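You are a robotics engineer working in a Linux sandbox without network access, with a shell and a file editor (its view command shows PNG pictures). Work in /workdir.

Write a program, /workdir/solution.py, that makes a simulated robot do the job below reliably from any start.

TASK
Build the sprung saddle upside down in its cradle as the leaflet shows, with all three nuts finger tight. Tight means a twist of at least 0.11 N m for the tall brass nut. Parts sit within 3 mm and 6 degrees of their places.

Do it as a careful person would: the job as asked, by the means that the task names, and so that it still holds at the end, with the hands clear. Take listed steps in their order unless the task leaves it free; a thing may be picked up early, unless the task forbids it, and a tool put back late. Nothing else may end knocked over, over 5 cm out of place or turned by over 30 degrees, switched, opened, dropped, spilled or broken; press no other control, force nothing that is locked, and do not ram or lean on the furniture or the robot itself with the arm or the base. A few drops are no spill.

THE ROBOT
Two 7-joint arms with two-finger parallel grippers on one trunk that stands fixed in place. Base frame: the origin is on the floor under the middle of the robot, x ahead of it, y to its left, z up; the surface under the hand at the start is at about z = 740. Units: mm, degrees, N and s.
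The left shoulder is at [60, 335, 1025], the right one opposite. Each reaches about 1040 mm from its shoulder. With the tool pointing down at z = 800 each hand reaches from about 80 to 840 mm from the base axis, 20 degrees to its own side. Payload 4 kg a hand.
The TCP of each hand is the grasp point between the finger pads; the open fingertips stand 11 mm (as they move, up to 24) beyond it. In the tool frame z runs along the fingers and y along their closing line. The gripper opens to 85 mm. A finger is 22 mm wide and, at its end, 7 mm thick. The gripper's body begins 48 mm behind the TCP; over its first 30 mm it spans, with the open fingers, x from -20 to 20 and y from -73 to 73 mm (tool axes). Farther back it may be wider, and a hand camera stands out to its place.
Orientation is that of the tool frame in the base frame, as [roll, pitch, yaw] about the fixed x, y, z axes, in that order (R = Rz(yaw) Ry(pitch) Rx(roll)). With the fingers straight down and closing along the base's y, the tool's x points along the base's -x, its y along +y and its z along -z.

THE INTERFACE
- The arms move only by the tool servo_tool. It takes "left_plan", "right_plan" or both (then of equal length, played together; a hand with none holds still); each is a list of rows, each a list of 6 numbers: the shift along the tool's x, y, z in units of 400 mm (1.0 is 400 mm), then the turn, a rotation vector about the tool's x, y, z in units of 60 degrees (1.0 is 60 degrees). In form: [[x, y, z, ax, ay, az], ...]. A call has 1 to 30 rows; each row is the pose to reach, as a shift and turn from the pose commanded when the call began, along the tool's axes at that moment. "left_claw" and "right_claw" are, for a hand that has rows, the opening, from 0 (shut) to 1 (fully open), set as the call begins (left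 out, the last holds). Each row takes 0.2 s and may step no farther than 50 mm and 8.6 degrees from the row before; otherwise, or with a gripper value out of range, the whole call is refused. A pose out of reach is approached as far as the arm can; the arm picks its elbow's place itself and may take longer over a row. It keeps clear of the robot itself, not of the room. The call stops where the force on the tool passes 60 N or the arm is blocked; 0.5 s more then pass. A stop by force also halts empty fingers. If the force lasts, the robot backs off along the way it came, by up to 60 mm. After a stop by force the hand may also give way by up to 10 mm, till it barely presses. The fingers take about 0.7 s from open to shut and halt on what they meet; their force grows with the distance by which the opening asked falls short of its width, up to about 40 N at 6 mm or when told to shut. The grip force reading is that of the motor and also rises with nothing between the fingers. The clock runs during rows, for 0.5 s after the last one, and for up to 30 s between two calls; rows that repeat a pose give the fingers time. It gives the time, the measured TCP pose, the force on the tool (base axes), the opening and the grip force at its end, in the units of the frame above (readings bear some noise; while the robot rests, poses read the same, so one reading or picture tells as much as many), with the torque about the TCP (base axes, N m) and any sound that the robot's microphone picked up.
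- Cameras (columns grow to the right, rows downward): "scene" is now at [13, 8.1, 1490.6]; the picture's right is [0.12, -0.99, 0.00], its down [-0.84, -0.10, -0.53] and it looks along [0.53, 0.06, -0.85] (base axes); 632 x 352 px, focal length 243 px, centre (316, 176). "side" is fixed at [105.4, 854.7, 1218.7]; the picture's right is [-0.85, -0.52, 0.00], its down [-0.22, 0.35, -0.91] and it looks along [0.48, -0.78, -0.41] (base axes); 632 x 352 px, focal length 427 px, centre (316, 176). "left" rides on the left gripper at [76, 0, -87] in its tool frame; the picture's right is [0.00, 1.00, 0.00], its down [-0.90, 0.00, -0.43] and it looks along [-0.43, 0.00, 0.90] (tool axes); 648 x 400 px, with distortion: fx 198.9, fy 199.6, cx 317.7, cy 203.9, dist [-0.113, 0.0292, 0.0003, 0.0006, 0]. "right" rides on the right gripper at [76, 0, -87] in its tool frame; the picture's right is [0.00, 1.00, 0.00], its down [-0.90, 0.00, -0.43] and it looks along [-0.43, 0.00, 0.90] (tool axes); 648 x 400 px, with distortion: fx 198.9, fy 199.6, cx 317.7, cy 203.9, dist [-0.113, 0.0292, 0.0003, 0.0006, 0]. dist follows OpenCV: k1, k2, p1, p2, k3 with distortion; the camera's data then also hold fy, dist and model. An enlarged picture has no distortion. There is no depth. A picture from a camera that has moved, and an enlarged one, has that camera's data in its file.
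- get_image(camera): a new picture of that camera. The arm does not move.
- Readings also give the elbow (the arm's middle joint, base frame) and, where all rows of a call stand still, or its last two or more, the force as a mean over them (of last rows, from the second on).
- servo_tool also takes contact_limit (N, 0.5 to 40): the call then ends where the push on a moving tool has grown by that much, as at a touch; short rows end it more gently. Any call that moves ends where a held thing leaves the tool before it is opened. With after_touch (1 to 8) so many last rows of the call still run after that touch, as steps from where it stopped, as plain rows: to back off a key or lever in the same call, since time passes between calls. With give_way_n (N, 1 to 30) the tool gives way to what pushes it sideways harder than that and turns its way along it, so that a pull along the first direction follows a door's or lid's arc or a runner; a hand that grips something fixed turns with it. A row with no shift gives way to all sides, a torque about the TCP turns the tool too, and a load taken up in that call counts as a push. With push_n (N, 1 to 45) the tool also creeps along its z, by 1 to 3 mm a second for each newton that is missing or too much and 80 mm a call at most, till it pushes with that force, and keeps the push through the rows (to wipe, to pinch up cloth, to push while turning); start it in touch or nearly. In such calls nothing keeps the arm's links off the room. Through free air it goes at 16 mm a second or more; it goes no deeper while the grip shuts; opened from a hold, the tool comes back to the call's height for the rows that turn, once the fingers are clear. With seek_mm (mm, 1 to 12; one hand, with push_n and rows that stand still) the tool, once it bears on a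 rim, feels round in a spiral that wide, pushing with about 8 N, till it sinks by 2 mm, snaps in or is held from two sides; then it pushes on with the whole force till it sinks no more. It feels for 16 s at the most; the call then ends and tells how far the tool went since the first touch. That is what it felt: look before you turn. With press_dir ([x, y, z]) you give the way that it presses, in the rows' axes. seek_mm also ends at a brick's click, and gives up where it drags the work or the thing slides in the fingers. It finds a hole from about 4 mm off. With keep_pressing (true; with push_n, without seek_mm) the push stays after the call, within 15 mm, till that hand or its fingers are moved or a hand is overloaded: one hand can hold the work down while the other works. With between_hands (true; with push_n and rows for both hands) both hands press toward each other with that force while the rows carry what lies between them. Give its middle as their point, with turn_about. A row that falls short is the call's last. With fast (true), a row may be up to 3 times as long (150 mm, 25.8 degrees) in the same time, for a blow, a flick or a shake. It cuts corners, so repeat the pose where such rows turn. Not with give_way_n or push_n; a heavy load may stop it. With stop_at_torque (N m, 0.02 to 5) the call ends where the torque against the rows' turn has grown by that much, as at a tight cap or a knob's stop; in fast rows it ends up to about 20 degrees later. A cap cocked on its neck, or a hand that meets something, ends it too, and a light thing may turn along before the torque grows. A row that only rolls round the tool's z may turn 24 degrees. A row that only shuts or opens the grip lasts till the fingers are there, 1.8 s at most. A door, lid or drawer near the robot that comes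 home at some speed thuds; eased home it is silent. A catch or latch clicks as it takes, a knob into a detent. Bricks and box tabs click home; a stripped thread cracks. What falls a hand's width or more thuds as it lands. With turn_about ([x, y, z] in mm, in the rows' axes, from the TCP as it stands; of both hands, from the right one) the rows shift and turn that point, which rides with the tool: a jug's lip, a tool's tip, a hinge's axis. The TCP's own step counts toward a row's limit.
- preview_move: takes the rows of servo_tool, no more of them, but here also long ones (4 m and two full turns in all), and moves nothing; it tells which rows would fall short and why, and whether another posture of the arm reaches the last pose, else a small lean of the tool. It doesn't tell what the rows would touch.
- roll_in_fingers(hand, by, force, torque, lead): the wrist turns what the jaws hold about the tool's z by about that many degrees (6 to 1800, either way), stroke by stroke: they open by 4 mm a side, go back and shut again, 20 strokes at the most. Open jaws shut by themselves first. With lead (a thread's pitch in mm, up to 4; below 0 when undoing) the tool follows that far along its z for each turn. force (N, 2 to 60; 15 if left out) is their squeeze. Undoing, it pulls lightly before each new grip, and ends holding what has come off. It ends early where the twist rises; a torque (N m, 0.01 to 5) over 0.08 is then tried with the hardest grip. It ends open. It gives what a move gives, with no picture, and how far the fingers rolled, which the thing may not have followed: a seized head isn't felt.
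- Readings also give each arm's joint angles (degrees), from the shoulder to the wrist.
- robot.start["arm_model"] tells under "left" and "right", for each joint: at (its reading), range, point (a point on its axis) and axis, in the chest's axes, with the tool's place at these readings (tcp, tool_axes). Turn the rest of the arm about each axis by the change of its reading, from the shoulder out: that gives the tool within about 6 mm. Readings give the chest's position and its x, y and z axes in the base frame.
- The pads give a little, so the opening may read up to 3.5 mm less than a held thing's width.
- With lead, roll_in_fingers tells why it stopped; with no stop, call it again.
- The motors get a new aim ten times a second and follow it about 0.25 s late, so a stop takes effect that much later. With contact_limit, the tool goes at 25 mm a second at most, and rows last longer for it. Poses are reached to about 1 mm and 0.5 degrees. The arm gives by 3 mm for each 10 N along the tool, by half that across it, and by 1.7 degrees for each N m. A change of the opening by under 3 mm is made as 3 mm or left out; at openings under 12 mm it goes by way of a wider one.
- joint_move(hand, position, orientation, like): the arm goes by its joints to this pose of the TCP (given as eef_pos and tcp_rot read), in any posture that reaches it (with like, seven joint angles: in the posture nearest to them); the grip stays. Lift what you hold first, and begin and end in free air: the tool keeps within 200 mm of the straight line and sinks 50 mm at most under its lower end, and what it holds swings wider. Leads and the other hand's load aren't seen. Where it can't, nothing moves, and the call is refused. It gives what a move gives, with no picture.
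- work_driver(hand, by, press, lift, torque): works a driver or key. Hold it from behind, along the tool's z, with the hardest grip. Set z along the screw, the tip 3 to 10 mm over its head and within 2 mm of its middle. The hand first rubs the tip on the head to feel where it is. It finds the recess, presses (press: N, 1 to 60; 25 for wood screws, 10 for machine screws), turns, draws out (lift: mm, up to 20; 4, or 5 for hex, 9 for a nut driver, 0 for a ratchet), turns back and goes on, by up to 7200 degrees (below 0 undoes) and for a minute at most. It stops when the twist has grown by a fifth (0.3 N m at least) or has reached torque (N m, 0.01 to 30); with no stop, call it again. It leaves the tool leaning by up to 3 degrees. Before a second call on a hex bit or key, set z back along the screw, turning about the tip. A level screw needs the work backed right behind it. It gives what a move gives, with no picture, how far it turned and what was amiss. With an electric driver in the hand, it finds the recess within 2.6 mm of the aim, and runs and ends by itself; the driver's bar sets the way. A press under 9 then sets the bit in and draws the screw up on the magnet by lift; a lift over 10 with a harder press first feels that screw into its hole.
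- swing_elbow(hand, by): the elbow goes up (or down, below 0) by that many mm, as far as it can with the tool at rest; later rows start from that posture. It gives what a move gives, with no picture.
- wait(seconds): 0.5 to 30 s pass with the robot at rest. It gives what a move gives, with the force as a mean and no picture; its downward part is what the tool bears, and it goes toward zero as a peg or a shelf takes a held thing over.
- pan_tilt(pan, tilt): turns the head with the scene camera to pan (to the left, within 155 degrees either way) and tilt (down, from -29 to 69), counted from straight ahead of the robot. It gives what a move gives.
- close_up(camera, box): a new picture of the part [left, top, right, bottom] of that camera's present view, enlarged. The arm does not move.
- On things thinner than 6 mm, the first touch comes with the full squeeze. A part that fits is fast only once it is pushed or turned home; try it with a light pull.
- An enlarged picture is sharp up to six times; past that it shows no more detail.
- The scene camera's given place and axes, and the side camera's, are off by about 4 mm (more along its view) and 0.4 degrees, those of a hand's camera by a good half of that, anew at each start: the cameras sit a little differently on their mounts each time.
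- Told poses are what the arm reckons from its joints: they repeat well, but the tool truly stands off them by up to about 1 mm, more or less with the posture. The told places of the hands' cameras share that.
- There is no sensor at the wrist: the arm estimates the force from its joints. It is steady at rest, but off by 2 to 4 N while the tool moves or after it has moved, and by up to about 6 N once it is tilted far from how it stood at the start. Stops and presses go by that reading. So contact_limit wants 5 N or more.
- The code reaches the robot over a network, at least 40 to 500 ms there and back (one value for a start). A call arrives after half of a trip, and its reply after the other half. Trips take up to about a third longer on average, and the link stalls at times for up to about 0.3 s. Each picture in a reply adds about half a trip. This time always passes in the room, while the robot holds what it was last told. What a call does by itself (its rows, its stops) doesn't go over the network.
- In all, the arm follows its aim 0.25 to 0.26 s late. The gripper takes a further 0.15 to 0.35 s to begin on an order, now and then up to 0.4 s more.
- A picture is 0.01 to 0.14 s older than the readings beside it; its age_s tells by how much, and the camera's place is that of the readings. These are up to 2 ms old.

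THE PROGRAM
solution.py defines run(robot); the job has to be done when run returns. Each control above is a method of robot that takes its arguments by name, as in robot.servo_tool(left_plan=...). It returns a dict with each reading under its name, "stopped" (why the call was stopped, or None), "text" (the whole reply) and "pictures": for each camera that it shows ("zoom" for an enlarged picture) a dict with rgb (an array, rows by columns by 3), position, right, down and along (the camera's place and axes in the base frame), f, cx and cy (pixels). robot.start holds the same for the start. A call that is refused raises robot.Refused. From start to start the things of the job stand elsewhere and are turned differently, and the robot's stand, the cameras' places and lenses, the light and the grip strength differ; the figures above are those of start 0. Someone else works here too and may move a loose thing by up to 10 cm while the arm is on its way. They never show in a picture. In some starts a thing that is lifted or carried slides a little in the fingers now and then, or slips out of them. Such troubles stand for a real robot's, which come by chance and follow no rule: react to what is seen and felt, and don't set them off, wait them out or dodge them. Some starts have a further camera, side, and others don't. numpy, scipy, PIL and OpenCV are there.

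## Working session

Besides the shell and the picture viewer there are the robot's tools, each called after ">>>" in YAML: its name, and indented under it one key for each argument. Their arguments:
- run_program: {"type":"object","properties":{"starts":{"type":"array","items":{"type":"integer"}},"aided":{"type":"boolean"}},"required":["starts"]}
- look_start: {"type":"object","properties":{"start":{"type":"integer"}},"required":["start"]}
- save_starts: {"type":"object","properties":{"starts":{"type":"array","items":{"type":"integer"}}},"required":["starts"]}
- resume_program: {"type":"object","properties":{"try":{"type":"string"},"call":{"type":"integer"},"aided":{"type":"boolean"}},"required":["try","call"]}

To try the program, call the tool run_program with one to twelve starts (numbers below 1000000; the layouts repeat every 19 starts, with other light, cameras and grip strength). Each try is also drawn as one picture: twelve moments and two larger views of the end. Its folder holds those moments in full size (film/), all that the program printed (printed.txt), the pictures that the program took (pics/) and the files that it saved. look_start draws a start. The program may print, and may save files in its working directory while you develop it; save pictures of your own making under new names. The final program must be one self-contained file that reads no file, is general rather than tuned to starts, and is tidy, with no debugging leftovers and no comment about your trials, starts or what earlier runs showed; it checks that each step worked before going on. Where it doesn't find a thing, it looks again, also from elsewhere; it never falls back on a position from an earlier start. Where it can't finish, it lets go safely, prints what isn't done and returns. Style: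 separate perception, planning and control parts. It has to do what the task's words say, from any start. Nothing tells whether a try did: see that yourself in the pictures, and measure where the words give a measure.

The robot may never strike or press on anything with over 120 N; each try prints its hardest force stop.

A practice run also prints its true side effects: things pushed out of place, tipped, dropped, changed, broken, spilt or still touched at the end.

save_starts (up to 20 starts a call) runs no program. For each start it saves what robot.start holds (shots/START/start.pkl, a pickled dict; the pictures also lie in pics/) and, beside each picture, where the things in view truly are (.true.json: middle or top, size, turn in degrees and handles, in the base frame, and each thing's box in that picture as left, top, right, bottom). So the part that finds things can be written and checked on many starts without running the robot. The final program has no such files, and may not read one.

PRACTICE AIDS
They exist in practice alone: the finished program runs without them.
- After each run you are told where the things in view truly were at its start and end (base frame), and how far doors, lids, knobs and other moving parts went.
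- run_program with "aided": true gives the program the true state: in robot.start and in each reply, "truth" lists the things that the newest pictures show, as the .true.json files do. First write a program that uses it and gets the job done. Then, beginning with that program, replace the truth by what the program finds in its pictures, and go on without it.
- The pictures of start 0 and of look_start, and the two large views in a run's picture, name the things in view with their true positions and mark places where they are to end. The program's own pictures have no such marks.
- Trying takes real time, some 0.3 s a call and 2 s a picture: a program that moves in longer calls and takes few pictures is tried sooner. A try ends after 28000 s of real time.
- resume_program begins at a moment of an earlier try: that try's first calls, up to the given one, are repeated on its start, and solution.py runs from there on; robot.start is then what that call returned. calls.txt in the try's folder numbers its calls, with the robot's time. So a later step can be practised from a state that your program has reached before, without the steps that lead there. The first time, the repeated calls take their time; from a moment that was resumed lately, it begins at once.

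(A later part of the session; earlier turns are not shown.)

```bash
cd /workdir; cat src/a_geometry.py src/b_models.py src/c_fit.py
```

```text
import collections
import contextlib
import copy
import functools
import itertools
import math
from dataclasses import dataclass, field

import cv2
import numpy as np
from scipy.spatial.transform import Rotation

# ======================================================================================
# Geometry: poses and simple solids (mm and degrees throughout)
# ======================================================================================

X, Y, Z = np.eye(3)


def unit(v):
    v = np.asarray(v, float)
    return v / np.maximum(np.linalg.norm(v, axis=-1, keepdims=True), 1e-9)


def cross(a, b):
    return np.array([a[1] * b[2] - a[2] * b[1], a[2] * b[0] - a[0] * b[2], a[0] * b[1] - a[1] * b[0]], float)


def turn(axis, degrees=1.0):
    """Rotation matrix for the rotation vector axis * degrees."""
    return cv2.Rodrigues(np.radians(np.asarray(axis, float) * degrees))[0]


def turn_vector(rotation):
    return Rotation.from_matrix(rotation).as_rotvec(degrees=True)


def angle(a, b):
    return math.degrees(math.atan2(math.hypot(*cross(a, b)), np.dot(a, b)))


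def swing(a, b):
    """The smallest rotation that takes direction a to direction b."""
    axis = cross(a, b)
    if np.linalg.norm(axis) < 1e-9:
        axis = cross(a, X if abs(unit(a)[0]) < 0.9 else Y)
    return turn(unit(axis), angle(a, b))


def heading(v):
    return math.degrees(math.atan2(v[1], v[0]))


def wrap(degrees, period=360.0):
    return (degrees + period / 2) % period - period / 2


def pose(position=(0, 0, 0), rotation=None):
    matrix = np.eye(4)
    matrix[:3, 3] = position
    if rotation is not None:
        matrix[:3, :3] = rotation
    return matrix


def inverse(matrix):
    return pose(-matrix[:3, :3].T @ matrix[:3, 3], matrix[:3, :3].T)


def carry(matrix, points):
    return np.asarray(points, float) @ matrix[:3, :3].T + matrix[:3, 3]


def within(points, low, high):
    """Which points lie in the box between two corners."""
    x, y, z = points.T
    return (x > low[0]) & (x < high[0]) & (y > low[1]) & (y < high[1]) & (z > low[2]) & (z < high[2])


def shifted(matrix, offset):
    return pose(matrix[:3, 3] + offset, matrix[:3, :3])


def blend(a, b, share):
    """The pose that lies this share of the way from a to b."""
    step = inverse(a) @ b
    return a @ pose(share * step[:3, 3], turn(turn_vector(step[:3, :3]), share))


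def line_samples(a, b, step):
    """Points along a straight edge, and its direction at each."""
    count = max(1, round(np.linalg.norm(b - a) / step))
    share = (np.arange(count)[:, None] + 0.5) / count
    return a + share * (b - a), np.tile(unit(b - a), (count, 1))


def circle_samples(centre, radius, step):
    count = max(12, round(2 * math.pi * radius / step))
    a = np.linspace(0, 2 * math.pi, count, endpoint=False)
    cos, sin, zero = np.cos(a), np.sin(a), np.zeros(count)
    return centre + radius * np.stack([cos, sin, zero], 1), np.stack([-sin, cos, zero], 1)


def slab_span(start, rate, low, high):
    """Where start + t * rate lies between low and high."""
    rate = np.where(np.abs(rate) < 1e-9, 1e-9, rate)
    a, b = (low - start) / rate, (high - start) / rate
    return np.minimum(a, b), np.maximum(a, b)


class Convex:
    """A solid that fills the hull of its edges, holes aside."""

    @functools.cache
    def convex_pieces(self):
        return [edge_points([self], 4)]


class Ring(Convex):
    """A cylinder along z, hollow if it has a bore."""

    def __init__(self, diameter, bore, low, high, at=(0, 0)):
        self.outer, self.inner = diameter / 2, bore / 2
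        self.low, self.high, self.at = low, high, np.array([*at, 0.0])

    def distance(self, points):
        radial = np.hypot(points[:, 0] - self.at[0], points[:, 1] - self.at[1]) - self.outer
        axial = np.maximum(self.low - points[:, 2], points[:, 2] - self.high)
        return (np.hypot(np.maximum(radial, 0), np.maximum(axial, 0))
                + np.minimum(np.maximum(radial, axial), 0))

    def hides(self, points, rays, reach):
        p, d = (points - self.at)[:, :2], rays[:, :2]
        enter, leave = slab_span(points[:, 2], rays[:, 2], self.low + 0.02, self.high - 0.02)
        enter, leave = np.maximum(enter, 0), np.minimum(leave, reach)
        a, b = np.maximum((d * d).sum(1), 1e-9), (p * d).sum(1)

        def inside(radius):
            half = np.sqrt(np.maximum(b * b - a * ((p * p).sum(1) - radius ** 2), 0))
            return np.maximum(np.minimum(leave, (half - b) / a)
                              - np.maximum(enter, (-half - b) / a), 0)

        return inside(self.outer - 0.02) - inside(self.inner + 0.02) > 0.05

    def edges(self, eye, step):
        found = [circle_samples(self.at + Z * z, radius, step)
                 for radius in (self.outer, self.inner) if radius for z in (self.low, self.high)]
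        to_eye = (eye - self.at) * [1, 1, 0]
        if np.linalg.norm(to_eye) > self.outer and self.high - self.low > step:
            spread = math.degrees(math.acos(self.outer / np.linalg.norm(to_eye)))
            for side in (spread, -spread):
                flank = self.at + turn(Z, side) @ unit(to_eye) * self.outer
                found.append(line_samples(flank + Z * self.low, flank + Z * self.high, step))
        return found


class Bore(Ring):
    """The rims of a hole in another solid."""

    def __init__(self, diameter, low, high):
        super().__init__(diameter, diameter, low, high)

    def edges(self, eye, step):
        return [circle_samples(Z * z, self.outer, step) for z in (self.low, self.high)]


class Prism(Convex):
    """A convex outline, counter-clockwise, drawn out along z."""

    def __init__(self, corners, low, high):
        self.corners = np.array([[*corner, 0.0] for corner in corners])
        self.low, self.high = low, high
        sides = np.cross(unit(np.roll(self.corners, -1, 0) - self.corners), Z)
        self.normals = np.vstack([sides, Z, -Z])
        self.offsets = np.append((sides * self.corners).sum(1), [high, -low])

    def distance(self, points):
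        return (self.normals @ points.T - self.offsets[:, None]).max(0)

    def hides(self, points, rays, reach):
        enter, leave = slab_span(points @ self.normals.T, rays @ self.normals.T,
                                 -1e5, self.offsets - 0.02)
        return np.minimum(leave.min(1), reach) - np.maximum(enter.max(1), 0) > 0.05

    def edges(self, eye, step):
        found = []
        for a, b in zip(self.corners, np.roll(self.corners, -1, 0)):
            found += [line_samples(a + Z * z, b + Z * z, step) for z in (self.low, self.high)]
            found.append(line_samples(a + Z * self.low, a + Z * self.high, step))
        return found


def box(xs, ys, zs):
    (x0, x1), (y0, y1) = sorted(xs), sorted(ys)
    return Prism([(x0, y0), (x1, y0), (x1, y1), (x0, y1)], *sorted(zs))


class Wire:
    """A round rod bent along a line of points."""

    def __init__(self, path, diameter):
        path = np.array(path, float)
        self.starts, self.spans, self.radius = path[:-1], np.diff(path, axis=0), diameter / 2
        self.squares = (self.spans ** 2).sum(1)

    def distance(self, points):
        offset = points[:, None] - self.starts
        share = np.clip((offset * self.spans).sum(2) / self.squares, 0, 1)
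        return np.linalg.norm(offset - share[..., None] * self.spans, axis=2).min(1) - self.radius

    def hides(self, points, rays, reach):
        along_span = points @ self.spans.T - (self.starts * self.spans).sum(1)
        along_ray = (points * rays).sum(1)[:, None] - rays @ self.starts.T
        both = rays @ self.spans.T
        share = np.clip((along_span - along_ray * both) / np.maximum(self.squares - both ** 2, 1e-6), 0, 1)
        depth = np.clip(share * both - along_ray, 0, reach[:, None])
        apart = (points ** 2).sum(1)[:, None] - 2 * points @ self.starts.T + (self.starts ** 2).sum(1)
        gap = (apart + depth ** 2 + share ** 2 * self.squares
               + 2 * (depth * along_ray - share * along_span - depth * share * both))
        return (gap < (self.radius - 0.15) ** 2).any(1)

    def edges(self, eye, step):
        lengths = np.sqrt(self.squares)
        ends = np.cumsum(lengths)
        run = np.arange(step / 2, ends[-1], step)
        k = np.searchsorted(ends, run)
        points = self.starts[k] + self.spans[k] * (1 - (ends[k] - run) / lengths[k])[:, None]
        tangents = unit(self.spans[k])
        aside = self.radius * unit(np.cross(tangents, eye - points))
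        return [(points + aside, tangents), (points - aside, tangents)]

    def convex_pieces(self):
        ball = self.radius * np.vstack([np.eye(3), -np.eye(3)])
        return [np.vstack([start + ball, start + span + ball]) for start, span in zip(self.starts, self.spans)]


class Lines:
    """Bare straight edges."""

    def __init__(self, lines):
        self.lines = np.array(lines, float)

    def hides(self, points, rays, reach):
        return np.zeros(len(points), bool)

    def edges(self, eye, step):
        return [line_samples(a, b, step) for a, b in self.lines]


def edge_points(solids, step):
    return np.vstack([edge[0] for solid in solids for edge in solid.edges(np.zeros(3), step)])


@dataclass
class Body:
    """Solids that stand at a pose; the gripper keeps at least the margin away from them."""
    solids: list
    at: np.ndarray = field(default_factory=pose)
    margin: float = 2.0

    def distance(self, points):
        local = carry(inverse(self.at), points)
        return np.min([solid.distance(local) for solid in self.solids], axis=0)

    def hides(self, points, eye):
        local = carry(inverse(self.at), points)
        rays = carry(inverse(self.at), eye) - local
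        reach = np.linalg.norm(rays, axis=1)
        return np.any([solid.hides(local, rays / reach[:, None], reach) for solid in self.solids], axis=0)

    def outline(self, eye, step, others=()):
        """Points and tangents, in the base frame, of the edges that can be seen from eye."""
        local_eye = carry(inverse(self.at), eye)
        edges = [edge for solid in self.solids for edge in solid.edges(local_eye, step)]
        points = carry(self.at, np.vstack([edge[0] for edge in edges]))
        tangents = np.vstack([edge[1] for edge in edges]) @ self.at[:3, :3].T
        seen = ~np.any([body.hides(points, eye) for body in (self, *others)], axis=0)
        return points[seen], tangents[seen]
# ======================================================================================
# Models: the parts, the job board and the gripper
# ======================================================================================

HOLE = 9.6


@dataclass(frozen=True, eq=False)
class Grip:
    """A way to hold a part: with no spin and no pitch the fingers point down its z and close along its y."""
    width: float            # between the pads
    point: tuple            # what goes between the pads
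    bites: tuple            # how far the fingertips may reach past that point, best first
    spins: tuple = None     # the turns about z at which the pads lie flat on the part; None for any
    endwise: bool = False   # the pads close along the part's z instead
    spare: bool = False     # good only for moving the part to a clear spot


@dataclass(frozen=True, eq=False)
class Kind:
    """A kind of part, modelled about its own z axis as it sits in the finished saddle."""
    name: str
    colour: str
    solids: list
    grips: list             # best first
    rests: list             # the turns at which it lies still on level ground
    topple: float           # from up to this tilt it falls upright
    period: float = 0.0     # it looks the same after this turn about z; 0 if it is round
    two_ended: bool = False
    hull: list = None       # simpler solids that enclose it

    @property
    def width(self):
        return self.grips[0].width

    @property
    def keyed(self):
        """Whether it fits only at one turn about z."""
        return self.period == 360 and not self.two_ended

    @property
    def least_score(self):
        """How much of its outline has to show for it to count as seen."""
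        return 0.35 if self.colour in ("brass", "orange") else 0.22

    def rim(self):
        return edge_points(self.hull or self.solids, 4)

    def middle(self):
        return (self.rim.min(0) + self.rim.max(0)) / 2

    def radius(self):
        return np.linalg.norm(self.rim - self.middle, axis=1).max()

    def depth(self, rotation):
        """How far its lowest point lies under its origin."""
        return -(self.rim @ rotation[2]).min()


def hexagon(across):
    return [across / math.sqrt(3) * turn(Z, a)[:2, 0] for a in range(30, 390, 60)]


def coil():
    turns = np.linspace(-2.5, 2.5, 91)
    rise = np.sign(turns) * np.interp(np.abs(turns), (0, 1.75, 2.5), (0, 18.3, 20.4))
    return Wire([turn(Z, 360 * t) @ X * -18.4 + Z * z for t, z in zip(turns, rise)], 5)


def rail(side):
    bends = [(-165, 5.9, -27.8), (-150, 12, -27.4), (-118, 21.5, 3.4), (-50, 21.5, 3.4), (-20, 41, 2.5)]
    return Wire([(x, side * y, z) for x, y, z in bends], 6.8)


def by_ends(length, bites, point=(0, 0, 0)):
    return Grip(length, point, bites, (0, 180), endwise=True, spare=True)


UPRIGHT, LYING, OVERTURNED = 0 * X, 90 * X, 180 * X
SEAT = Kind("spring seat", "dark", [Ring(46, HOLE, -4, 0), Ring(29.6, HOLE, 0, 4)],
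            [Grip(46, (0, 0, -2), (5, 3, 2))], [UPRIGHT, OVERTURNED], 76)
CAP = Kind("spring cap", "pale", [Ring(46, HOLE, 0.5, 3.5), Ring(29.6, HOLE, -3.5, 0.5)],
           [Grip(46, (0, 0, 2), (7, 3.5, 1.5))], [UPRIGHT, OVERTURNED], 76)
BUFFER = Kind("buffer", "orange", [Ring(22.8, 8.8, -17.8, 17.8)],
              [Grip(23, (0, 0, 5), (9, 5)), by_ends(35.6, (7, 3))], [UPRIGHT, LYING], 25, two_ended=True)
BUSH = Kind("nose bush", "pale", [Ring(22, HOLE, -11, 11)],
            [Grip(22, (0, 0, 2), (8, 4)), by_ends(22, (7, 3))], [UPRIGHT, LYING], 25, two_ended=True)
SPRING = Kind("coil spring", "chrome", [coil()],
              [Grip(42, (0, 0, 5), (12, 6))], [UPRIGHT, LYING], 25, 360, True, [Ring(42, 32, -23, 23)])
NUT = Kind("nut", "brass", [Prism(hexagon(14), -5.5, 5.5), Bore(8.4, -5.5, 5.5)],
           [Grip(14, (0, 0, 0), (3.5, 2, 0.5), tuple(range(30, 360, 60))), by_ends(11, (4, 1.5))],
           [UPRIGHT, LYING], 25, 60, True)
FRAME = Kind("rail frame", "dark", [Ring(23, HOLE, 0, 3.4, (0, -55)), Ring(23, HOLE, 0, 3.4, (0, 55)),
                                    Ring(23, HOLE, -31, -27.6, (-176, 0)), rail(1), rail(-1)],
             [Grip(50, (x, 0, 3.4), (10, 6, 3), (0, 180)) for x in (-78, -60, -102)], [11.5 * Y, OVERTURNED], 76, 360)
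BRACKET = Kind("reflector bracket", "red", [Ring(22.8, HOLE, 0, 3, (-55, 0)), Ring(22.8, HOLE, 0, 3, (55, 0)),
                                            box((-46.8, 46.8), (-11.5, 3.9), (0, 3)),
                                            box((-25.8, 25.8), (-6.5, -1.6), (3, 34)),
< truncated lines 380-419 >
..., Ring(7.9, 0, z - 12, z - 2, (x, y))]


LANDMARKS = RIVETS + [solid for tip in STUD_TIPS for solid in stud_end(*tip)]
BOARD_OUTLINE = [SLAB, *SHELL, *CRADLE]
LEAFLET_LEAN = 27.0
LEAFLET = box((0, 1), (-210, 210), (0, 297))
LEAFLET_STAND = box((0, 180), (-210, 210), (0, 297))


@dataclass(frozen=True, eq=False)
class Step:
    """One part of the leaflet: the studs that it goes on, and its place on the saddle."""
    kind: Kind
    studs: tuple
    height: float
    yaw: float = 0.0

    @property
    def place(self):
        x, y, _ = STUD_TIPS[list(self.studs[:2])].mean(0)
        return pose((x, y, DECK + self.height), turn(Z, self.yaw))

    def __str__(self):
        where = ("on the near rear stud", "on the far rear stud", "on the nose stud")
        return f"{self.kind.name} {where[self.studs[0]] if len(self.studs) == 1 else 'on its studs'}"


STEPS = [*(Step(kind, (stud,), height) for kind, height in ((SEAT, 4), (BUFFER, 26), (SPRING, 27), (CAP, 49.2))
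           for stud in (1, 0)),
         Step(BUSH, (2,), 11), Step(FRAME, (0, 1, 2), 53, -90), Step(BRACKET, (0, 1), 56.5),
         Step(NUT, (1,), 65), Step(NUT, (0,), 65), Step(NUT, (2,), 31)]

# The gripper, in the tool frame.
PALM = -48.0
FULL_OPENING = 85.0
HOUSING = [Ring(76, 0, -140, -80), Ring(95, 0, -330, -140), box((-15, 15), (-73, 73), (-105, -80)),
           box((40, 99), (-19, 19), (-125, -77)), box((-55, -28), (-20, 20), (-124, -78)),
           box((0, 85), (-48, 48), (-205, -150))]


def fingertip(opening):
    """How far the fingertips stand beyond the TCP; each finger swings on a link."""
    return math.sqrt(57.5 ** 2 - (opening / 2 - 5.7) ** 2) - 33


def fingers(opening):
    half, tip = opening / 2, fingertip(opening)
    widest = max(65, half + 31)
    solids = [box((-20, 20), (-widest, widest), (-80, PALM))]
    for side in (1, -1):
        for depth, inner, outer, back, front in (
                (11, half, half + 7, tip - 37.5, tip), (8, half + 6, half + 13, tip - 38, tip - 6),
                (14, half + 1, half + 31, tip - 52, tip - 38), (19, half + 1, max(52, half + 31), PALM, tip - 52)):
            solids.append(box((-depth, depth), (side * inner, side * outer), (back, front)))
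    return solids


def pad_edges(opening):
    """The edges of the finger pads that the hand's camera sees."""
    half, tip = opening / 2, fingertip(opening)
    lines = [[(11, 1.5, -34), (11, 1.5, -3)], [(11, 6.7, -34), (11, 6.7, -3)],
             [(11, 2.2, -3.1), (11, 6.2, -3.1)], [(11, 2.2, -37.35), (11, 6.2, -37.35)],
             [(-8, 0, 0.2), (8, 0, 0.2)], [(-10.9, 0, -25), (-10.9, 0, -3)]]
    return [Lines((np.array(lines) + (0, half, tip)) * (1, side, 1)) for side in (1, -1)]
# ======================================================================================
# Perception: pictures, and fitting the edges of a model to them
# ======================================================================================


def told_pose(picture):
    axes = np.stack([picture["right"], picture["down"], picture["along"]], 1)
    return pose(picture["position"], Rotation.from_matrix(axes).as_matrix())


class View:
    """An undistorted picture from a camera that sits on a mount on its carrier (tool or head)."""

    BINS = 12

    def __init__(self, picture, carrier, mount, screens=()):
        self.rgb = picture["rgb"]
        self.f, self.centre = picture["f"], np.array([picture["cx"], picture["cy"]]) - 0.5
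        self.carrier, self.mount, self.screens = carrier, mount, list(screens)
        self._maps = {}

    def slopes(self):
        """How the tones change to the right and downward, with differences of colour stressed."""
        tones = cv2.GaussianBlur(np.log(self.rgb.astype(np.float32) + 30), (0, 0), 1.0)
        tones = 2 * tones - tones.mean(2, keepdims=True)
        return [cv2.Sobel(tones, cv2.CV_32F, *order, scale=1 / 8) for order in ((1, 0), (0, 1))]

    def grain(self):
        return max(0.004, 3 * float(np.median(np.linalg.norm(self.slopes[0], axis=2))))

    @property
    def at(self):
        return self.carrier @ self.mount

    @property
    def eye(self):
        return self.at[:3, 3]

    def pixels(self, points):
        local = carry(inverse(self.at), points)
        return self.f * local[..., :2] / np.maximum(local[..., 2:], 1.0) + self.centre

    def rays(self, pixels):
        flat = (np.asarray(pixels, float) - self.centre) / self.f
        return unit(np.concatenate([flat, np.ones_like(flat[..., :1])], -1)) @ self.at[:3, :3].T

    def on_level(self, pixels, z):
        rays = self.rays(pixels)
        return self.eye + rays * ((z - self.eye[2]) / rays[..., 2:])

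    def inside(self, pixels, margin=3):
        return ((pixels >= margin) & (pixels < np.array(self.rgb.shape[1::-1]) - 1 - margin)).all(-1)

    def mm_per_pixel(self, point):
        return carry(inverse(self.at), point)[2] / self.f

    def outline(self, body, step, others=()):
        """Visible edge points of a body, their pixels and their normals in the picture."""
        points, tangents = body.outline(self.eye, step, [*self.screens, *others])
        pixels = self.pixels(points)
        along = self.pixels(points + 0.1 * tangents) - pixels
        keep = self.inside(pixels) & (np.linalg.norm(along, axis=1) * self.mm_per_pixel(body.at[:3, 3]) > 0.025)
        return points[keep], pixels[keep], unit(along[keep])[:, ::-1] * [1, -1]

    def silhouette(self, bodies, margin=0):
        """The pixels that these bodies cover, with so many pixels more all round."""
        mask = np.zeros(self.rgb.shape[:2], np.uint8)
        for body in bodies:
            for solid in body.solids:
                for piece in solid.convex_pieces():
                    points = carry(body.at, piece)
                    points = points[carry(inverse(self.at), points)[:, 2] > 20]
                    if len(points) > 2:
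                        cv2.fillConvexPoly(mask, cv2.convexHull(self.pixels(points).round().astype(np.int32)), 1)
        kernel = cv2.getStructuringElement(cv2.MORPH_ELLIPSE, (2 * abs(margin) + 1,) * 2)
        return (cv2.dilate if margin > 0 else cv2.erode)(mask, kernel) > 0

    def redrawn(self, other, z):
        """Another view's picture as this one would show it, if all that it shows lay at this height."""
        rows, columns = np.indices(self.rgb.shape[:2])
        pixels = other.pixels(self.on_level(np.dstack([columns, rows]), z))
        return np.where(other.inside(pixels)[..., None],
                        cv2.remap(other.rgb, pixels.astype(np.float32), None, cv2.INTER_LINEAR), self.rgb)

    def strength(self, across, along):
        """From 0 to 1: how plainly the slopes across and along a line speak for an edge on it."""
        clear = np.maximum(np.linalg.norm(across, axis=-1) - 1.5 * np.linalg.norm(along, axis=-1), 0)
        return clear ** 2 / (clear ** 2 + (2 * self.grain) ** 2)

    def edges(self):
        """For each direction of the normal, the strength of edges from 0 to 255."""
        gx, gy = self.slopes
        angles = np.arange(self.BINS, dtype=np.float32) * math.pi / self.BINS
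        return [cv2.convertScaleAbs(cv2.blur(self.strength(gx * cos + gy * sin, gy * cos - gx * sin), (3, 3)), alpha=255)
                for cos, sin in zip(np.cos(angles), np.sin(angles))]

    def edge_maps(self, slack):
        """The same for edges within slack pixels."""
        if slack not in self._maps:
            square = np.ones((2 * slack + 1,) * 2, np.uint8)
            self._maps[slack] = np.array([cv2.blur(cv2.dilate(edges, square), (slack | 1,) * 2) for edges in self.edges])
        return self._maps[slack]

    def nearest_edges(self, pixels, normals, reach):
        """Offset along each normal to the likeliest edge within reach pixels, and its strength."""
        steps = np.arange(-math.ceil(reach) - 1, math.ceil(reach) + 2, dtype=float)
        tangents = normals[:, ::-1] * [1, -1]
        line = pixels[:, None] + steps[:, None] * normals[:, None]
        gx, gy = (sum(cv2.remap(slope, (line + side * tangents[:, None]).astype(np.float32), None,
                                cv2.INTER_LINEAR) for side in (-1.5, 0, 1.5)) / 3 for slope in self.slopes)
        nx, ny = normals[:, None, :1], normals[:, None, 1:]
        across = gx * nx + gy * ny
        size = np.linalg.norm(across, axis=2)
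        strength = self.strength(across, gy * nx - gx * ny)[:, 1:-1]
        before, here, after = size[:, :-2], size[:, 1:-1], size[:, 2:]
        peak = (here >= before) & (here > after)
        offsets = steps[1:-1] + np.clip(0.5 * (before - after) / np.minimum(before - 2 * here + after, -1e-9), -0.5, 0.5)
        best = (peak * strength * here ** 0.25 / (1 + (2 * offsets / reach) ** 2)).argmax(1)
        rows = np.arange(len(best))
        return offsets[rows, best], (peak * strength)[rows, best]


@dataclass
class Fit:
    at: np.ndarray
    score: float


def sample_step(views, solids, at, count):
    """The spacing that puts about so many points on the edges that one view shows."""
    points, _ = Body(solids, at).outline(views[0].eye, 2.0)
    return float(np.clip(2.0 * len(points) / count, 0.3, 25.0))


def edge_scores(views, body, shifts, spacing, step, others):
    """For each shift of a body, the share of its outline that lies near edges in the views."""
    total, count = np.zeros(len(shifts)), 0
    for view in views:
        points, _, normals = view.outline(body, step, others)
        slack = max(1, round(0.5 * spacing / view.mm_per_pixel(body.at[:3, 3])))
        bins = np.round(np.arctan2(normals[:, 1], normals[:, 0]) / math.pi * View.BINS).astype(int) % View.BINS
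        pixels = np.round(view.pixels(points + shifts[:, None])).astype(int)
        inside = view.inside(pixels, 0)
        pixels[~inside] = 0
        total += (view.edge_maps(slack)[bins, pixels[..., 1], pixels[..., 0]] * inside).sum(1)
        count += len(points)
    return total / 255 / (count + 10)


def search(views, solids, guesses, shifts, others=(), keep=3):
    """Tries every guessed pose at every shift, and gives the best few."""
    spacing = np.sort(np.linalg.norm(shifts - shifts[len(shifts) // 2], axis=1))[1]
    step = sample_step(views, solids, guesses[0], 110)
    found = []
    for guess in guesses:
        scores = edge_scores(views, Body(solids, guess), shifts, spacing, step, others)
        for _ in range(keep):
            best = scores.argmax()
            found.append(Fit(shifted(guess, shifts[best]), scores[best]))
            scores[np.linalg.norm(shifts - shifts[best], axis=1) < 2.5 * spacing] = 0
    return sorted(found, key=lambda fit: -fit.score)[:keep]


def edge_equations(view, body, step, reach, others):
    """Per edge point: its offset in mm, how a shift and turn of the body changes that, its weight."""
    points, pixels, normals = view.outline(body, step, others)
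    if not len(points):
        return points, np.zeros(0), np.zeros((0, 3)), np.zeros(0)
    scale = view.mm_per_pixel(body.at[:3, 3])
    reach = max(reach / scale, 2.0)
    offsets, strength = view.nearest_edges(pixels, normals, reach)
    local = carry(inverse(view.at), points)
    slope = np.column_stack([normals, -(normals * local[:, :2]).sum(1) / local[:, 2]])
    slope = (slope * view.f * scale / local[:, 2:]) @ view.at[:3, :3].T
    return points, offsets * scale, slope, strength / (1 + (3 * offsets / reach) ** 2) ** 2


def motion_rows(points, slope, frame):
    """How the offsets change with a shift (mm) along and a turn (degrees) about a frame's axes."""
    axes = frame[:3, :3]
    return np.hstack([slope @ axes, np.cross(points - frame[:3, 3], slope) @ axes * math.pi / 180])


EDGE_NOISE = 0.4


def refine(views, solids, guess, doubt, others=(), reaches=(2.0, 2.0, 1.2, 1.2, 0.7, 0.7, 0.5, 0.5), axes=None):
    """Moves a model onto the edges; doubt tells how far it may shift along and turn about the axes."""
    axes = np.eye(3) if axes is None else axes
    stiffness = np.diag(1 / np.square(doubt))
    step = sample_step(views, solids, guess, 300)
    change, at, score = np.zeros(6), guess, 0.0
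    for reach in reaches:
        normal, pull, weights = stiffness.copy(), -stiffness @ change, []
        for view in views:
            points, offsets, slope, weight = edge_equations(view, Body(solids, at), step, reach, others)
            rows = motion_rows(points, slope, pose(at[:3, 3], axes))
            normal += rows.T @ (rows * weight[:, None]) / EDGE_NOISE ** 2
            pull += rows.T @ (offsets * weight) / EDGE_NOISE ** 2
            weights.append(np.sqrt(weight))
        change += np.linalg.solve(normal, pull)
        at = pose(guess[:3, 3] + axes @ change[:3], turn(axes @ change[3:]) @ guess[:3, :3])
        weights = np.concatenate(weights)
        score = weights.sum() / (len(weights) + 10)
    return Fit(at, float(score))


def calibrate(views, solids, guess, doubt, known, reach):
    """Finds a camera's mount from views of a model at rest and from (view, body) pairs whose
    body stands at a known pose. Gives the mount and the model's fit."""
    stiffness = np.diag(1 / np.square([*doubt, 3, 3, 3, 0.3, 0.3, 0.3]))
    first = views[0].mount
    change, at, mount, score = np.zeros(12), guess, first, 0.0
    for share in (1, 1, 0.8, 0.8, 0.6, 0.6, 0.5, 0.5, 0.4, 0.4):
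        normal, pull, weights = stiffness.copy(), -stiffness @ change, []
        for view, body in [*((view, None) for view in views), *known]:
            view.mount = mount
            scale = view.mm_per_pixel((body.at if body else at)[:3, 3])
            points, offsets, slope, weight = edge_equations(
                view, body or Body(solids, at), max(1.0, 2 * scale), reach * share * scale, ())
            rows = np.hstack([motion_rows(points, slope, pose(at[:3, 3])) * (body is None),
                              -motion_rows(points, slope, view.at)])
            normal += rows.T @ (rows * weight[:, None]) / scale ** 2
            pull += rows.T @ (offsets * weight) / scale ** 2
            weights += [] if body else [np.sqrt(weight)]
        change += np.linalg.solve(normal, pull)
        at = pose(guess[:3, 3] + change[:3], turn(change[3:6]) @ guess[:3, :3])
        mount = first @ pose(change[6:9], turn(change[9:]))
        score = np.concatenate(weights).mean()
    return mount, Fit(at, float(score))


def remount(view, seen, true):
    """The camera's mount at which a body that it sees at one pose would stand at its true pose."""
    return inverse(view.carrier) @ true @ inverse(seen) @ view.at


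def grid(reach, spacing, axes=(X, Y)):
    """Shifts that fill a line, a disc or a ball, the null shift in the middle."""
    steps = np.arange(-(reach // spacing), reach // spacing + 1) * spacing
    shifts = np.array(list(itertools.product(steps, repeat=len(axes)))) @ np.array(axes)
    return shifts[np.linalg.norm(shifts, axis=1) <= reach + 1e-6]
```

```bash
cd /workdir; cat src/d_scene.py src/d_tparts.py
```

```text
# ======================================================================================
# Perception: where the board, the saddle and the parts are
# ======================================================================================


@dataclass(eq=False)
class Part:
    kind: Kind
    at: np.ndarray
    located: bool = False   # seen from near by, not only from afar
    perch: Step = None      # the step on whose stud it has come to rest short of its place

    @property
    def envelope(self):
        return Body(self.kind.hull or self.kind.solids, self.at)

    @property
    def middle(self):
        return carry(self.at, self.kind.middle)

    @property
    def tilt(self):
        return angle(self.at[:3, 2], Z)


class Scene:
    """What is known of the table at present."""

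    def __init__(self, board):
        self.board = board
        self.leaflet = None
        self.loose, self.fitted = [], []
        self.rests = list(RESTS)    # the pedestals whose parts have not been touched
        self.mistaken = []          # parts that seemed to be there, but were not
        self.shunned = []           # tool poses that did not work out

    def move_board(self, at):
        for part in self.fitted:
            part.at = at @ inverse(self.board) @ part.at
        self.board = at

    def strike_off(self, part, mistaken=False):
        """Notes that a loose part is no longer where it was, or never was there."""
        self.loose.remove(part)
        self.rests = [(kind, rest) for kind, rest in self.rests
                      if np.linalg.norm((self.board @ rest - part.at)[:3, 3]) > 15]
        if mistaken:
            self.mistaken.append(part)

    def missing(self, kind):
        """How many parts of a kind are neither fitted nor known to lie somewhere."""
        return sum(step.kind is kind for step in STEPS) - sum(part.kind is kind for part in self.loose + self.fitted)

    def fixtures(self):
        bodies = [Body([TABLE], self.board, -0.3), Body([SLAB], self.board, -0.3),
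                  Body(SHELL, self.board, -0.3), *(Body([stud], self.board) for stud in STUDS),
                  *(Body([solid], self.board, 1.5) for solid in CRADLE + PEDESTALS),
                  *(Body([wall], self.board, 25.0) for wall in WALLS)]
        if self.leaflet is not None:
            bodies.append(Body([LEAFLET_STAND], self.leaflet, 18.0))
        return bodies

    def bodies(self, without=None):
        return self.fixtures() + [
            Body(part.kind.hull or part.kind.solids, part.at, 0.5 if part in self.fitted else 3.0 if part.located else 8.0)
            for part in self.loose + self.fitted if part is not without]

    def parts(self, kind):
        return [part for part in self.loose if part.kind is kind]

    @staticmethod
    def near(a, b):
        """Whether one part may be in the way of the fingers that take the other."""
        return min(a.envelope.distance(b.middle[None])[0], b.envelope.distance(a.middle[None])[0]) < 65

    def has_room(self, part, without=None):
        """Whether the middle of a part lies outside the leaflet's stand and every other located part."""
        bodies = [other.envelope for other in self.loose + self.fitted if other is not without and other.located]
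        bodies.append(Body([LEAFLET_STAND], self.leaflet))
        return all(body.distance(part.middle[None])[0] > 0 for body in bodies)

    def neighbours(self, point, without=None):
        """The bodies that may hide something near a point."""
        return [part.envelope for part in self.loose + self.fitted
                if part is not without and part.located and np.linalg.norm(part.middle - point) < 105 + part.kind.radius]


def find_pads(view, opening):
    """The mount of a hand's camera as its own finger pads tell it, and how well they match."""
    solids = pad_edges(opening)
    guess = search([view], solids, [view.carrier], grid(7, 1, (X, Y, Z)))[0]
    fit = refine([view], solids, guess.at, (2, 2, 2, 0.2, 0.2, 0.2), reaches=(1, 1, 0.7, 0.7, 0.5, 0.5))
    return remount(view, fit.at, view.carrier), fit.score


def find_saddle(views, guess, pads):
    """The saddle's pose and the camera's mount, from views all round and views of the pads."""
    guesses = [guess @ pose(rotation=turn(Z, yaw)) for yaw in (-1.5, 0, 1.5)]
    rough = search(views, LANDMARKS, guesses, grid(18, 2, (X, Y, Z)))[0]
    return calibrate(views, LANDMARKS, rough.at, (3, 3, 3, 0.05, 0.05, 1), pads, 4)


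def find_studs(views, board, studs, others):
    """The board's pose, made exact at these studs."""
    middle = STUD_TIPS[list(studs)].mean(0)
    solids = [solid for stud in studs for solid in stud_end(*STUD_TIPS[stud] - middle)]
    rough = search(views, solids, [board @ pose(middle)], grid(6, 0.5), others)[0]
    fit = refine(views, solids, rough.at, (2, 2, 0.1, 0.01, 0.01, 0.5 if len(studs) > 1 else 0.01),
                 others, reaches=(0.8, 0.8, 0.6, 0.5, 0.5))
    return Fit(fit.at @ pose(-middle), fit.score)


def find_again(view, part, others):
    """The exact pose of a part that still rests about where it was."""
    kind = part.kind
    rough = search([view], kind.solids, [part.at], grid(5, 0.5), others)[0]
    spin = 0.5 if kind.keyed or part.tilt > 0 else 5
    return refine([view], kind.solids, rough.at, (2, 2, 0.01, 0.01, 0.01, spin), others, reaches=(1, 1, 0.7, 0.7, 0.5))


def find_fitted(view, kind, place, highest, others):
    """The pose of a part on its stud, at its place or up to so far over it."""
    guesses = [place @ pose(rotation=turn(Z, spin)) for spin in spins(kind)]
    shifts = np.array([aside + Z * z for aside in grid(0.7, 0.7) for z in np.arange(-2, highest, 0.7)])
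    rough = search([view], kind.solids, guesses, shifts, others)[0]
    return refine([view], kind.solids, rough.at, (0.1, 0.1, 2, 0.3, 0.3, 0.3 if kind.keyed else 8), others,
                  reaches=(1.2, 1, 0.8, 0.8, 0.6))


def spins(kind):
    """The turns about its axis at which to look for a part."""
    return [0] if kind.keyed or not kind.period else np.arange(0, kind.period, 15 if kind is NUT else 40)


def find_held(view, kind, expected, grip, resting):
    """The pose of the part between the fingers, moved only as the pads allow. Its range follows
    from the level on which it still rests or, less exactly, from its size in the picture."""
    closing, pivot = view.carrier[:3, 1], carry(expected, grip.point)
    along = unit(np.cross(closing, Z if resting else pivot - view.eye))
    axes = np.column_stack([np.cross(closing, along), closing, along])

    def refined(guess):
        return refine([view], kind.solids, guess, (0.01 if resting else 3, 0.3, 2, 0.05, 2, 0.05), axes=axes,
                      reaches=(1.5, 1.2, 0.8, 0.8, 0.6, 0.6, 0.5, 0.5))

    steady = refined(search([view], kind.solids, [expected], grid(3, 0.5, (along,)))[0].at)
    pitches = np.arange(-4, 5) * (2.5 if kind.keyed else 5)
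    guesses = [pose(pivot, turn(closing, pitch)) @ shifted(expected, -pivot) for pitch in pitches]
    shifts = grid(8, 0.5, (along,)) if resting else grid(0.6 * min(kind.radius, 30) + 3, 1, (along, axes[:, 0]))
    slid = max((refined(fit.at) for fit in search([view], kind.solids, guesses, shifts, keep=4)), key=lambda fit: fit.score)
    return slid if slid.score > steady.score + 0.03 else steady


def find_board(view):
    """Roughly where the job board lies, from a view of the whole table."""
    guesses = [pose((500, 0, TABLE_HEIGHT + BOARD_THICKNESS), turn(Z, yaw)) for yaw in range(-24, 25, 2)]
    rough = search([view], BOARD_OUTLINE, guesses, grid(330, 8), keep=6)
    return max((refine([view], BOARD_OUTLINE, fit.at, (9, 9, 0.1, 0.01, 0.01, 2), reaches=(12, 9, 7, 7))
                for fit in rough), key=lambda fit: fit.score)


def find_board_again(view, board, freely):
    """The board's pose near where it was: slid on the table or, freely, moved in any way."""
    rough = search([view], BOARD_OUTLINE, [board], grid(20, 2))[0]
    doubt = (5, 5, 5, 0.3, 0.3, 0.6) if freely else (5, 5, 0.1, 0.01, 0.01, 0.6)
    return refine([view], BOARD_OUTLINE + RIVETS, rough.at, doubt, reaches=(8, 6, 4, 3, 3, 2, 2))


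def find_leaflet(view, board):
    """Where the leaflet stands behind the board."""
    guesses = [board @ pose((210, 0, -BOARD_THICKNESS), turn(Z, yaw) @ turn(Y, LEAFLET_LEAN)) for yaw in range(-30, 31, 3)]
    rough = search([view], [LEAFLET], guesses, grid(150, 6), keep=6)
    return max((refine([view], [LEAFLET], fit.at, (6, 6, 0.1, 0.01, 0.01, 2), reaches=(10, 8, 6, 6))
                for fit in rough), key=lambda fit: fit.score)
# ======================================================================================
# Perception: how a loose part rests, told by its edges
# ======================================================================================


class Ground:
    """The height of some bodies over each square millimetre of the table."""

    CORNER = np.array([-200, -720])

    def __init__(self, board, bodies):
        self.board = board
        heights = np.full((800, 1440), -BOARD_THICKNESS, np.float32)
        pieces = [carry(inverse(board) @ body.at, piece)
                  for body in bodies for solid in body.solids for piece in solid.convex_pieces()]
        for piece in sorted(pieces, key=lambda piece: piece[:, 2].max()):
            corners = (piece[:, :2] - self.CORNER)[:, ::-1].round().astype(np.int32)
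            cv2.fillConvexPoly(heights, cv2.convexHull(corners), float(piece[:, 2].max()))
        self.heights = cv2.erode(heights, np.ones((3, 3), np.uint8)) + board[2, 3]

    def level(self, points):
        cells = (carry(inverse(self.board), points)[..., :2] - self.CORNER).round().astype(int)
        return self.heights[cells[..., 0].clip(0, 799), cells[..., 1].clip(0, 1439)]

    def gaps(self, kind, at, shifts):
        """How far a part at this pose, shifted by each of the shifts, floats over the ground."""
        points = carry(at, kind.rim[::1 + len(kind.rim) // 90]) + shifts[:, None]
        return (points[..., 2] - self.level(points)).min(1)


def grounds(scene, without=None):
    """What a part may rest on: table and board alone, these with the fixtures, and those with the other parts."""
    bare = [Body([SLAB], scene.board)]
    fixed = bare + [Body([*CRADLE, *PEDESTALS, *SHELL], scene.board)]
    parts = [part.envelope for part in scene.fitted + scene.loose if part.located and part is not without]
    return [Ground(scene.board, bodies) for bodies in (bare, fixed, fixed + parts)]


def attitudes(kind, leaning):
    """The rotations at which a part may rest on level ground or, with leaning, on other things."""
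    def round_about(tilt, count, span=360):
        return [turn(Z, span * k / count) @ turn(X, tilt) for k in range(count)]

    if kind.keyed:
        leans = [swing(Z, lean[:, 2]) for tilt, count in ((15, 5), (33, 9)) for lean in round_about(tilt, count)]
        return [yaw @ lean @ turn(rest) for yaw in round_about(0, round(kind.radius / 3))
                for lean in (leans if leaning else [np.eye(3)]) for rest in kind.rests]
    tilts = [np.linalg.norm(rest) for rest in kind.rests]
    if leaning:
        tilts = [abs(end - tilt) for end in tilts if end != 90 for tilt in (16, 32, 50, 70)]
    rotations = []
    for tilt in tilts:
        count = 1 if tilt in (0, 180) else round(22 * math.sin(math.radians(tilt))) + 2
        spins = (0,) if kind is not NUT else (0, 15, 30, 45) if tilt == 0 else (30,) if tilt == 90 else (0, 30)
        rotations += [lean @ turn(Z, spin) for lean in round_about(tilt, count, 180 if tilt == 90 else 360) for spin in spins]
    return rotations


def centred(kind, middle, rotation):
    """The pose of a part with its middle at this point."""
    return pose(middle - rotation @ kind.middle, rotation)


def search_resting(views, floors, kind, rotations, around, reach, others, keep):
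    """The best few of the poses at which the part rests on one of the floors, its middle near a point."""
    spacing = max(1.5, kind.radius / 16)
    level = grid(reach, spacing)
    step = sample_step(views, kind.solids, centred(kind, around, np.eye(3)), 90)
    found = []
    for rotation in rotations:
        guess = centred(kind, around, rotation)
        gaps = [floor.gaps(kind, guess, level) for floor in floors]
        shifts = np.vstack([(level - Z * gap[:, None])[gap < lower - 1] for lower, gap in zip([np.inf] + gaps, gaps)])
        scores = edge_scores(views, Body(kind.solids, guess), shifts, spacing, step, others)
        found.append(Fit(shifted(guess, shifts[scores.argmax()]), scores.max()))
    return sorted(found, key=lambda fit: -fit.score)[:keep]


def fit_freely(views, kind, guess, others):
    """Refines a rough pose in all directions; wires and long parts are first tried at turns near by."""
    rounds = []
    if kind is SPRING:
        rounds = [([Z * spin for spin in spins(kind)], 1.2), ([*grid(6, 4), 15 * Z, -15 * Z], 1.2), (grid(3, 2), 1.2)]
    elif kind.keyed:
        rounds = [(grid(1.5 * size, size, (X, Y, Z)), size / 2) for size in (8, 8, 4, 4, 2)]
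    for turns, spacing in rounds:
        guesses = [centred(kind, carry(guess, kind.middle), guess[:3, :3] @ turn(by)) for by in turns]
        guess = search(views, kind.solids, guesses, grid(2.5 * spacing, spacing, (X, Y, Z)), others)[0].at
    return refine(views, kind.solids, guess, (3, 3, 3, 8, 8, 12 if kind.period else 0.01), others, axes=guess[:3, :3],
                  reaches=(1.2, 0.8, 0.8) if kind is SPRING else (3, 2.5, 2, 2, 1.2, 1.2, 0.8, 0.8))


def fit_level(views, kind, guess, others):
    """Refines a rough pose at which the part rests flat on the ground."""
    if kind is SPRING:
        for turns in (spins(kind), (-20, -10, 0, 10, 20)):
            guesses = [guess @ pose(rotation=turn(Z, by)) for by in turns]
            guess = search(views, kind.solids, guesses, grid(3, 0.8), others)[0].at
    lying = abs(guess[2, 2]) < 0.5
    return refine(views, kind.solids, guess, (3, 3, 0.01, 0.01, 0.01, 12 if kind.period or lying else 0.01), others,
                  reaches=(1.2, 0.8, 0.8) if kind is SPRING else (3, 2.5, 2, 2, 1.2, 1.2, 0.8, 0.8))


def locate(views, scene, part):
    """How a part rests near where it was last seen, from views of it from two sides."""
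    kind = part.kind
    others, floors = scene.neighbours(part.middle, without=part), grounds(scene, part)

    def rough(leaning):
        return search_resting(views, floors, kind, attitudes(kind, leaning), part.middle, 12 + kind.radius / 3,
                              others, 5 if kind.keyed else 3)

    if kind.keyed:
        return max((fit_freely(views, kind, fit.at, others) for fit in rough(False) + rough(True)), key=lambda fit: fit.score)
    level = max((fit_level(views, kind, fit.at, others) for fit in rough(False)), key=lambda fit: fit.score)
    leaning = [fit_freely(views, kind, fit.at, others) for fit in rough(True) + [level]]
    leaning = [fit for fit in leaning if 0.1 < abs(fit.at[2, 2]) < 0.985 and fit.score > level.score + 0.02]
    best = max([level, *leaning], key=lambda fit: fit.score)
    if kind.two_ended and best.at[2, 2] < 0:
        best.at = best.at @ pose(rotation=turn(X, 180))
    return best


# ======================================================================================
# Perception: spotting loose parts from afar, by their colour or as something new
# ======================================================================================


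def colours(view, scene):
    """Masks of the parts' colours, judged against the bare board or table in the same picture."""
    tones = np.log(cv2.GaussianBlur(view.rgb.astype(np.float32), (0, 0), 1.0) + 8)
    tints = np.dstack([tones[..., 0] - tones[..., 1], tones[..., 1] - tones[..., 2], tones[..., 1]])
    board = view.silhouette([Body([SLAB], scene.board)])
    hidden = view.silhouette([Body(SHELL, scene.board), Body([LEAFLET_STAND], scene.leaflet), *view.screens], 4)
    table = view.silhouette([Body([TABLE], scene.board)]) & ~board & ~hidden
    bare, tint = max((board & ~hidden, (0, 0, 0)), (table, (0.33, 0.24, 0.1)), key=lambda pair: pair[0].sum())
    red, yellow, light = np.moveaxis(tints - np.median(tints[bare] if bare.any() else tints[0], 0) + tint, 2, 0)
    grey = (red - yellow > 0.1) & (yellow < 0.13) & (red < 0.4)
    glints = np.abs(light - cv2.blur(light, (9, 9))) > 0.12
    return {"brass": (yellow - red > 0.07) & (yellow > 0.2), "orange": red > 0.52, "red": (red > 0.55) & (yellow < 0.35),
            "pale": grey & (light > -0.2), "dark": grey & (light < 0.1),
            "chrome": (yellow < 0.17) & (red > 0.03) & (cv2.blur(glints.astype(np.float32), (7, 7)) > 0.15)}


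def colour_share(view, scene, part):
    """How much of a part's silhouette has its colour."""
    inside = view.silhouette([part.envelope], -1) & ~view.silhouette(view.screens)
    return (colours(view, scene)[part.kind.colour] & inside).sum() / (inside.sum() + 1)


def has_colour(views, scene, part):
    """Whether a part shows its colour in any view; the reflector may be turned away."""
    return part.kind is BRACKET or max(colour_share(view, scene, part) for view in views) > 0.2


def novelties(view, before, scene):
    """The pixels that show a thing which an earlier view did not; where a thing has gone, edges have gone too."""
    now, then = (cv2.GaussianBlur(np.log(rgb.astype(np.float32) + 20), (0, 0), 1.5)
                 for rgb in (view.rgb, view.redrawn(before, scene.board[2, 3])))
    busy_now, busy_then = (cv2.GaussianBlur(np.abs(cv2.Laplacian(tones, -1)).sum(2), (0, 0), 9) for tones in (now, then))
    return (np.abs(now - then).max(2) > 0.1) & (busy_now > busy_then)


class Glance:
    """A view from afar, with the pixels in it that may show a loose part."""

    def __init__(self, view, scene, hands, before=None):
        def covered(solids, margin_mm, at=scene.board):
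            return view.silhouette([Body(solids, at)], round(margin_mm / self.scale))

        self.view = view
        self.scale = view.mm_per_pixel(view.on_level(np.array(view.rgb.shape[1::-1]) / 2, scene.board[2, 3]))
        table = (covered([TABLE], 0, shifted(scene.board, 25 * Z)) & ~covered([LEAFLET_STAND], 12, scene.leaflet)
                 & ~view.silhouette(hands, 8))
        plain = table & ~covered(SHELL + CRADLE + PEDESTALS + STUDS, 4)
        deck = covered(DECK_TOP, -9) & ~covered(STUDS + RIVETS, 2)
        self.colours = {colour: mask & (plain if colour in ("pale", "dark") else plain | deck)
                        for colour, mask in colours(view, scene).items()}
        self.new = table & (novelties(view, before, scene) if before else False)

    def patches(self, kind, known, ground):
        """(how well it is filled, point) for each spot of the part's size that shows no known body."""
        size = min(2 * kind.radius, 46) / self.scale
        unknown = ~self.view.silhouette(known, 3)
        for mask in (self.colours[kind.colour], self.new):
            mask = (mask & unknown).astype(np.float32)
            fill = cv2.GaussianBlur(mask, (0, 0), size / 4) - cv2.GaussianBlur(mask, (0, 0), size)
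            for _ in range(5):
                pixel = np.unravel_index(fill.argmax(), fill.shape)[::-1]
                if fill.max() < 0.12:
                    break
                sight = self.view.on_level(pixel, ground.board[2, 3] + np.arange(120, -10, -1.0)[:, None])
                under = sight[:, 2] - np.ptp(kind.rim, axis=0).min() / 2 < ground.level(sight)
                yield float(fill.max()), sight[under.argmax()]
                cv2.circle(fill, tuple(map(int, pixel)), round(size), 0, -1)


def best_view(views, point):
    """The view that has a point nearest to its middle."""
    return min(views, key=lambda view: np.abs(view.pixels(point) / view.rgb.shape[1::-1] - 0.5).max())


def sightings(glances, scene, kind):
    """The poses at which a part of this kind seems to lie, the likeliest first."""
    def trust(point):
        return 0.3 ** sum(part.kind is kind and np.linalg.norm(part.middle - point) < kind.radius + 5
                          for part in scene.mistaken)

    floors, known = grounds(scene), [part.envelope for part in scene.loose + scene.fitted]
    patches = [(fill * trust(point), point, glance.view)
               for glance in glances for fill, point in glance.patches(kind, known, floors[1])]
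    found, tried = [], []
    for fill, point, view in sorted(patches, key=lambda patch: -patch[0]):
        if len(tried) < 12 and all(np.linalg.norm(point - other) > kind.radius / 2 for other in tried):
            tried.append(point)
            views = [glance.view for glance in glances if glance.view.inside(glance.view.pixels(point), -90)]
            fit = search_resting(views if kind.keyed else [view], floors, kind, attitudes(kind, False), point,
                                 kind.radius if kind.keyed else 5 + kind.radius / 2, (), 1)[0]
            found.append(Fit(fit.at, fill * fit.score))
    return sorted(found, key=lambda fit: -fit.score)


def spot_parts(glances, scene):
    """Adds to the scene the missing parts that these glances show."""
    for kind, rest in scene.rests:
        part = Part(kind, scene.board @ rest, located=True)
        if scene.missing(kind) and all(np.linalg.norm(other.middle - part.middle) > 10 for other in scene.parts(kind)):
            view = best_view([glance.view for glance in glances], part.middle)
            if search([view], kind.solids, [part.at], grid(4, 1))[0].score > 0.3:
                scene.loose.append(part)
    for kind in (BUFFER, NUT, SPRING, BUSH, CAP, SEAT, BRACKET, FRAME):
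        for fit in sightings(glances, scene, kind) if scene.missing(kind) else ():
            part = Part(kind, fit.at)
            apart = all(np.linalg.norm(other.middle - part.middle) > 0.5 * min(kind.radius, other.kind.radius) + 5
                        for other in scene.loose + scene.fitted)
            if apart and scene.missing(kind) and fit.score > 0.02:
                scene.loose.append(part)
```

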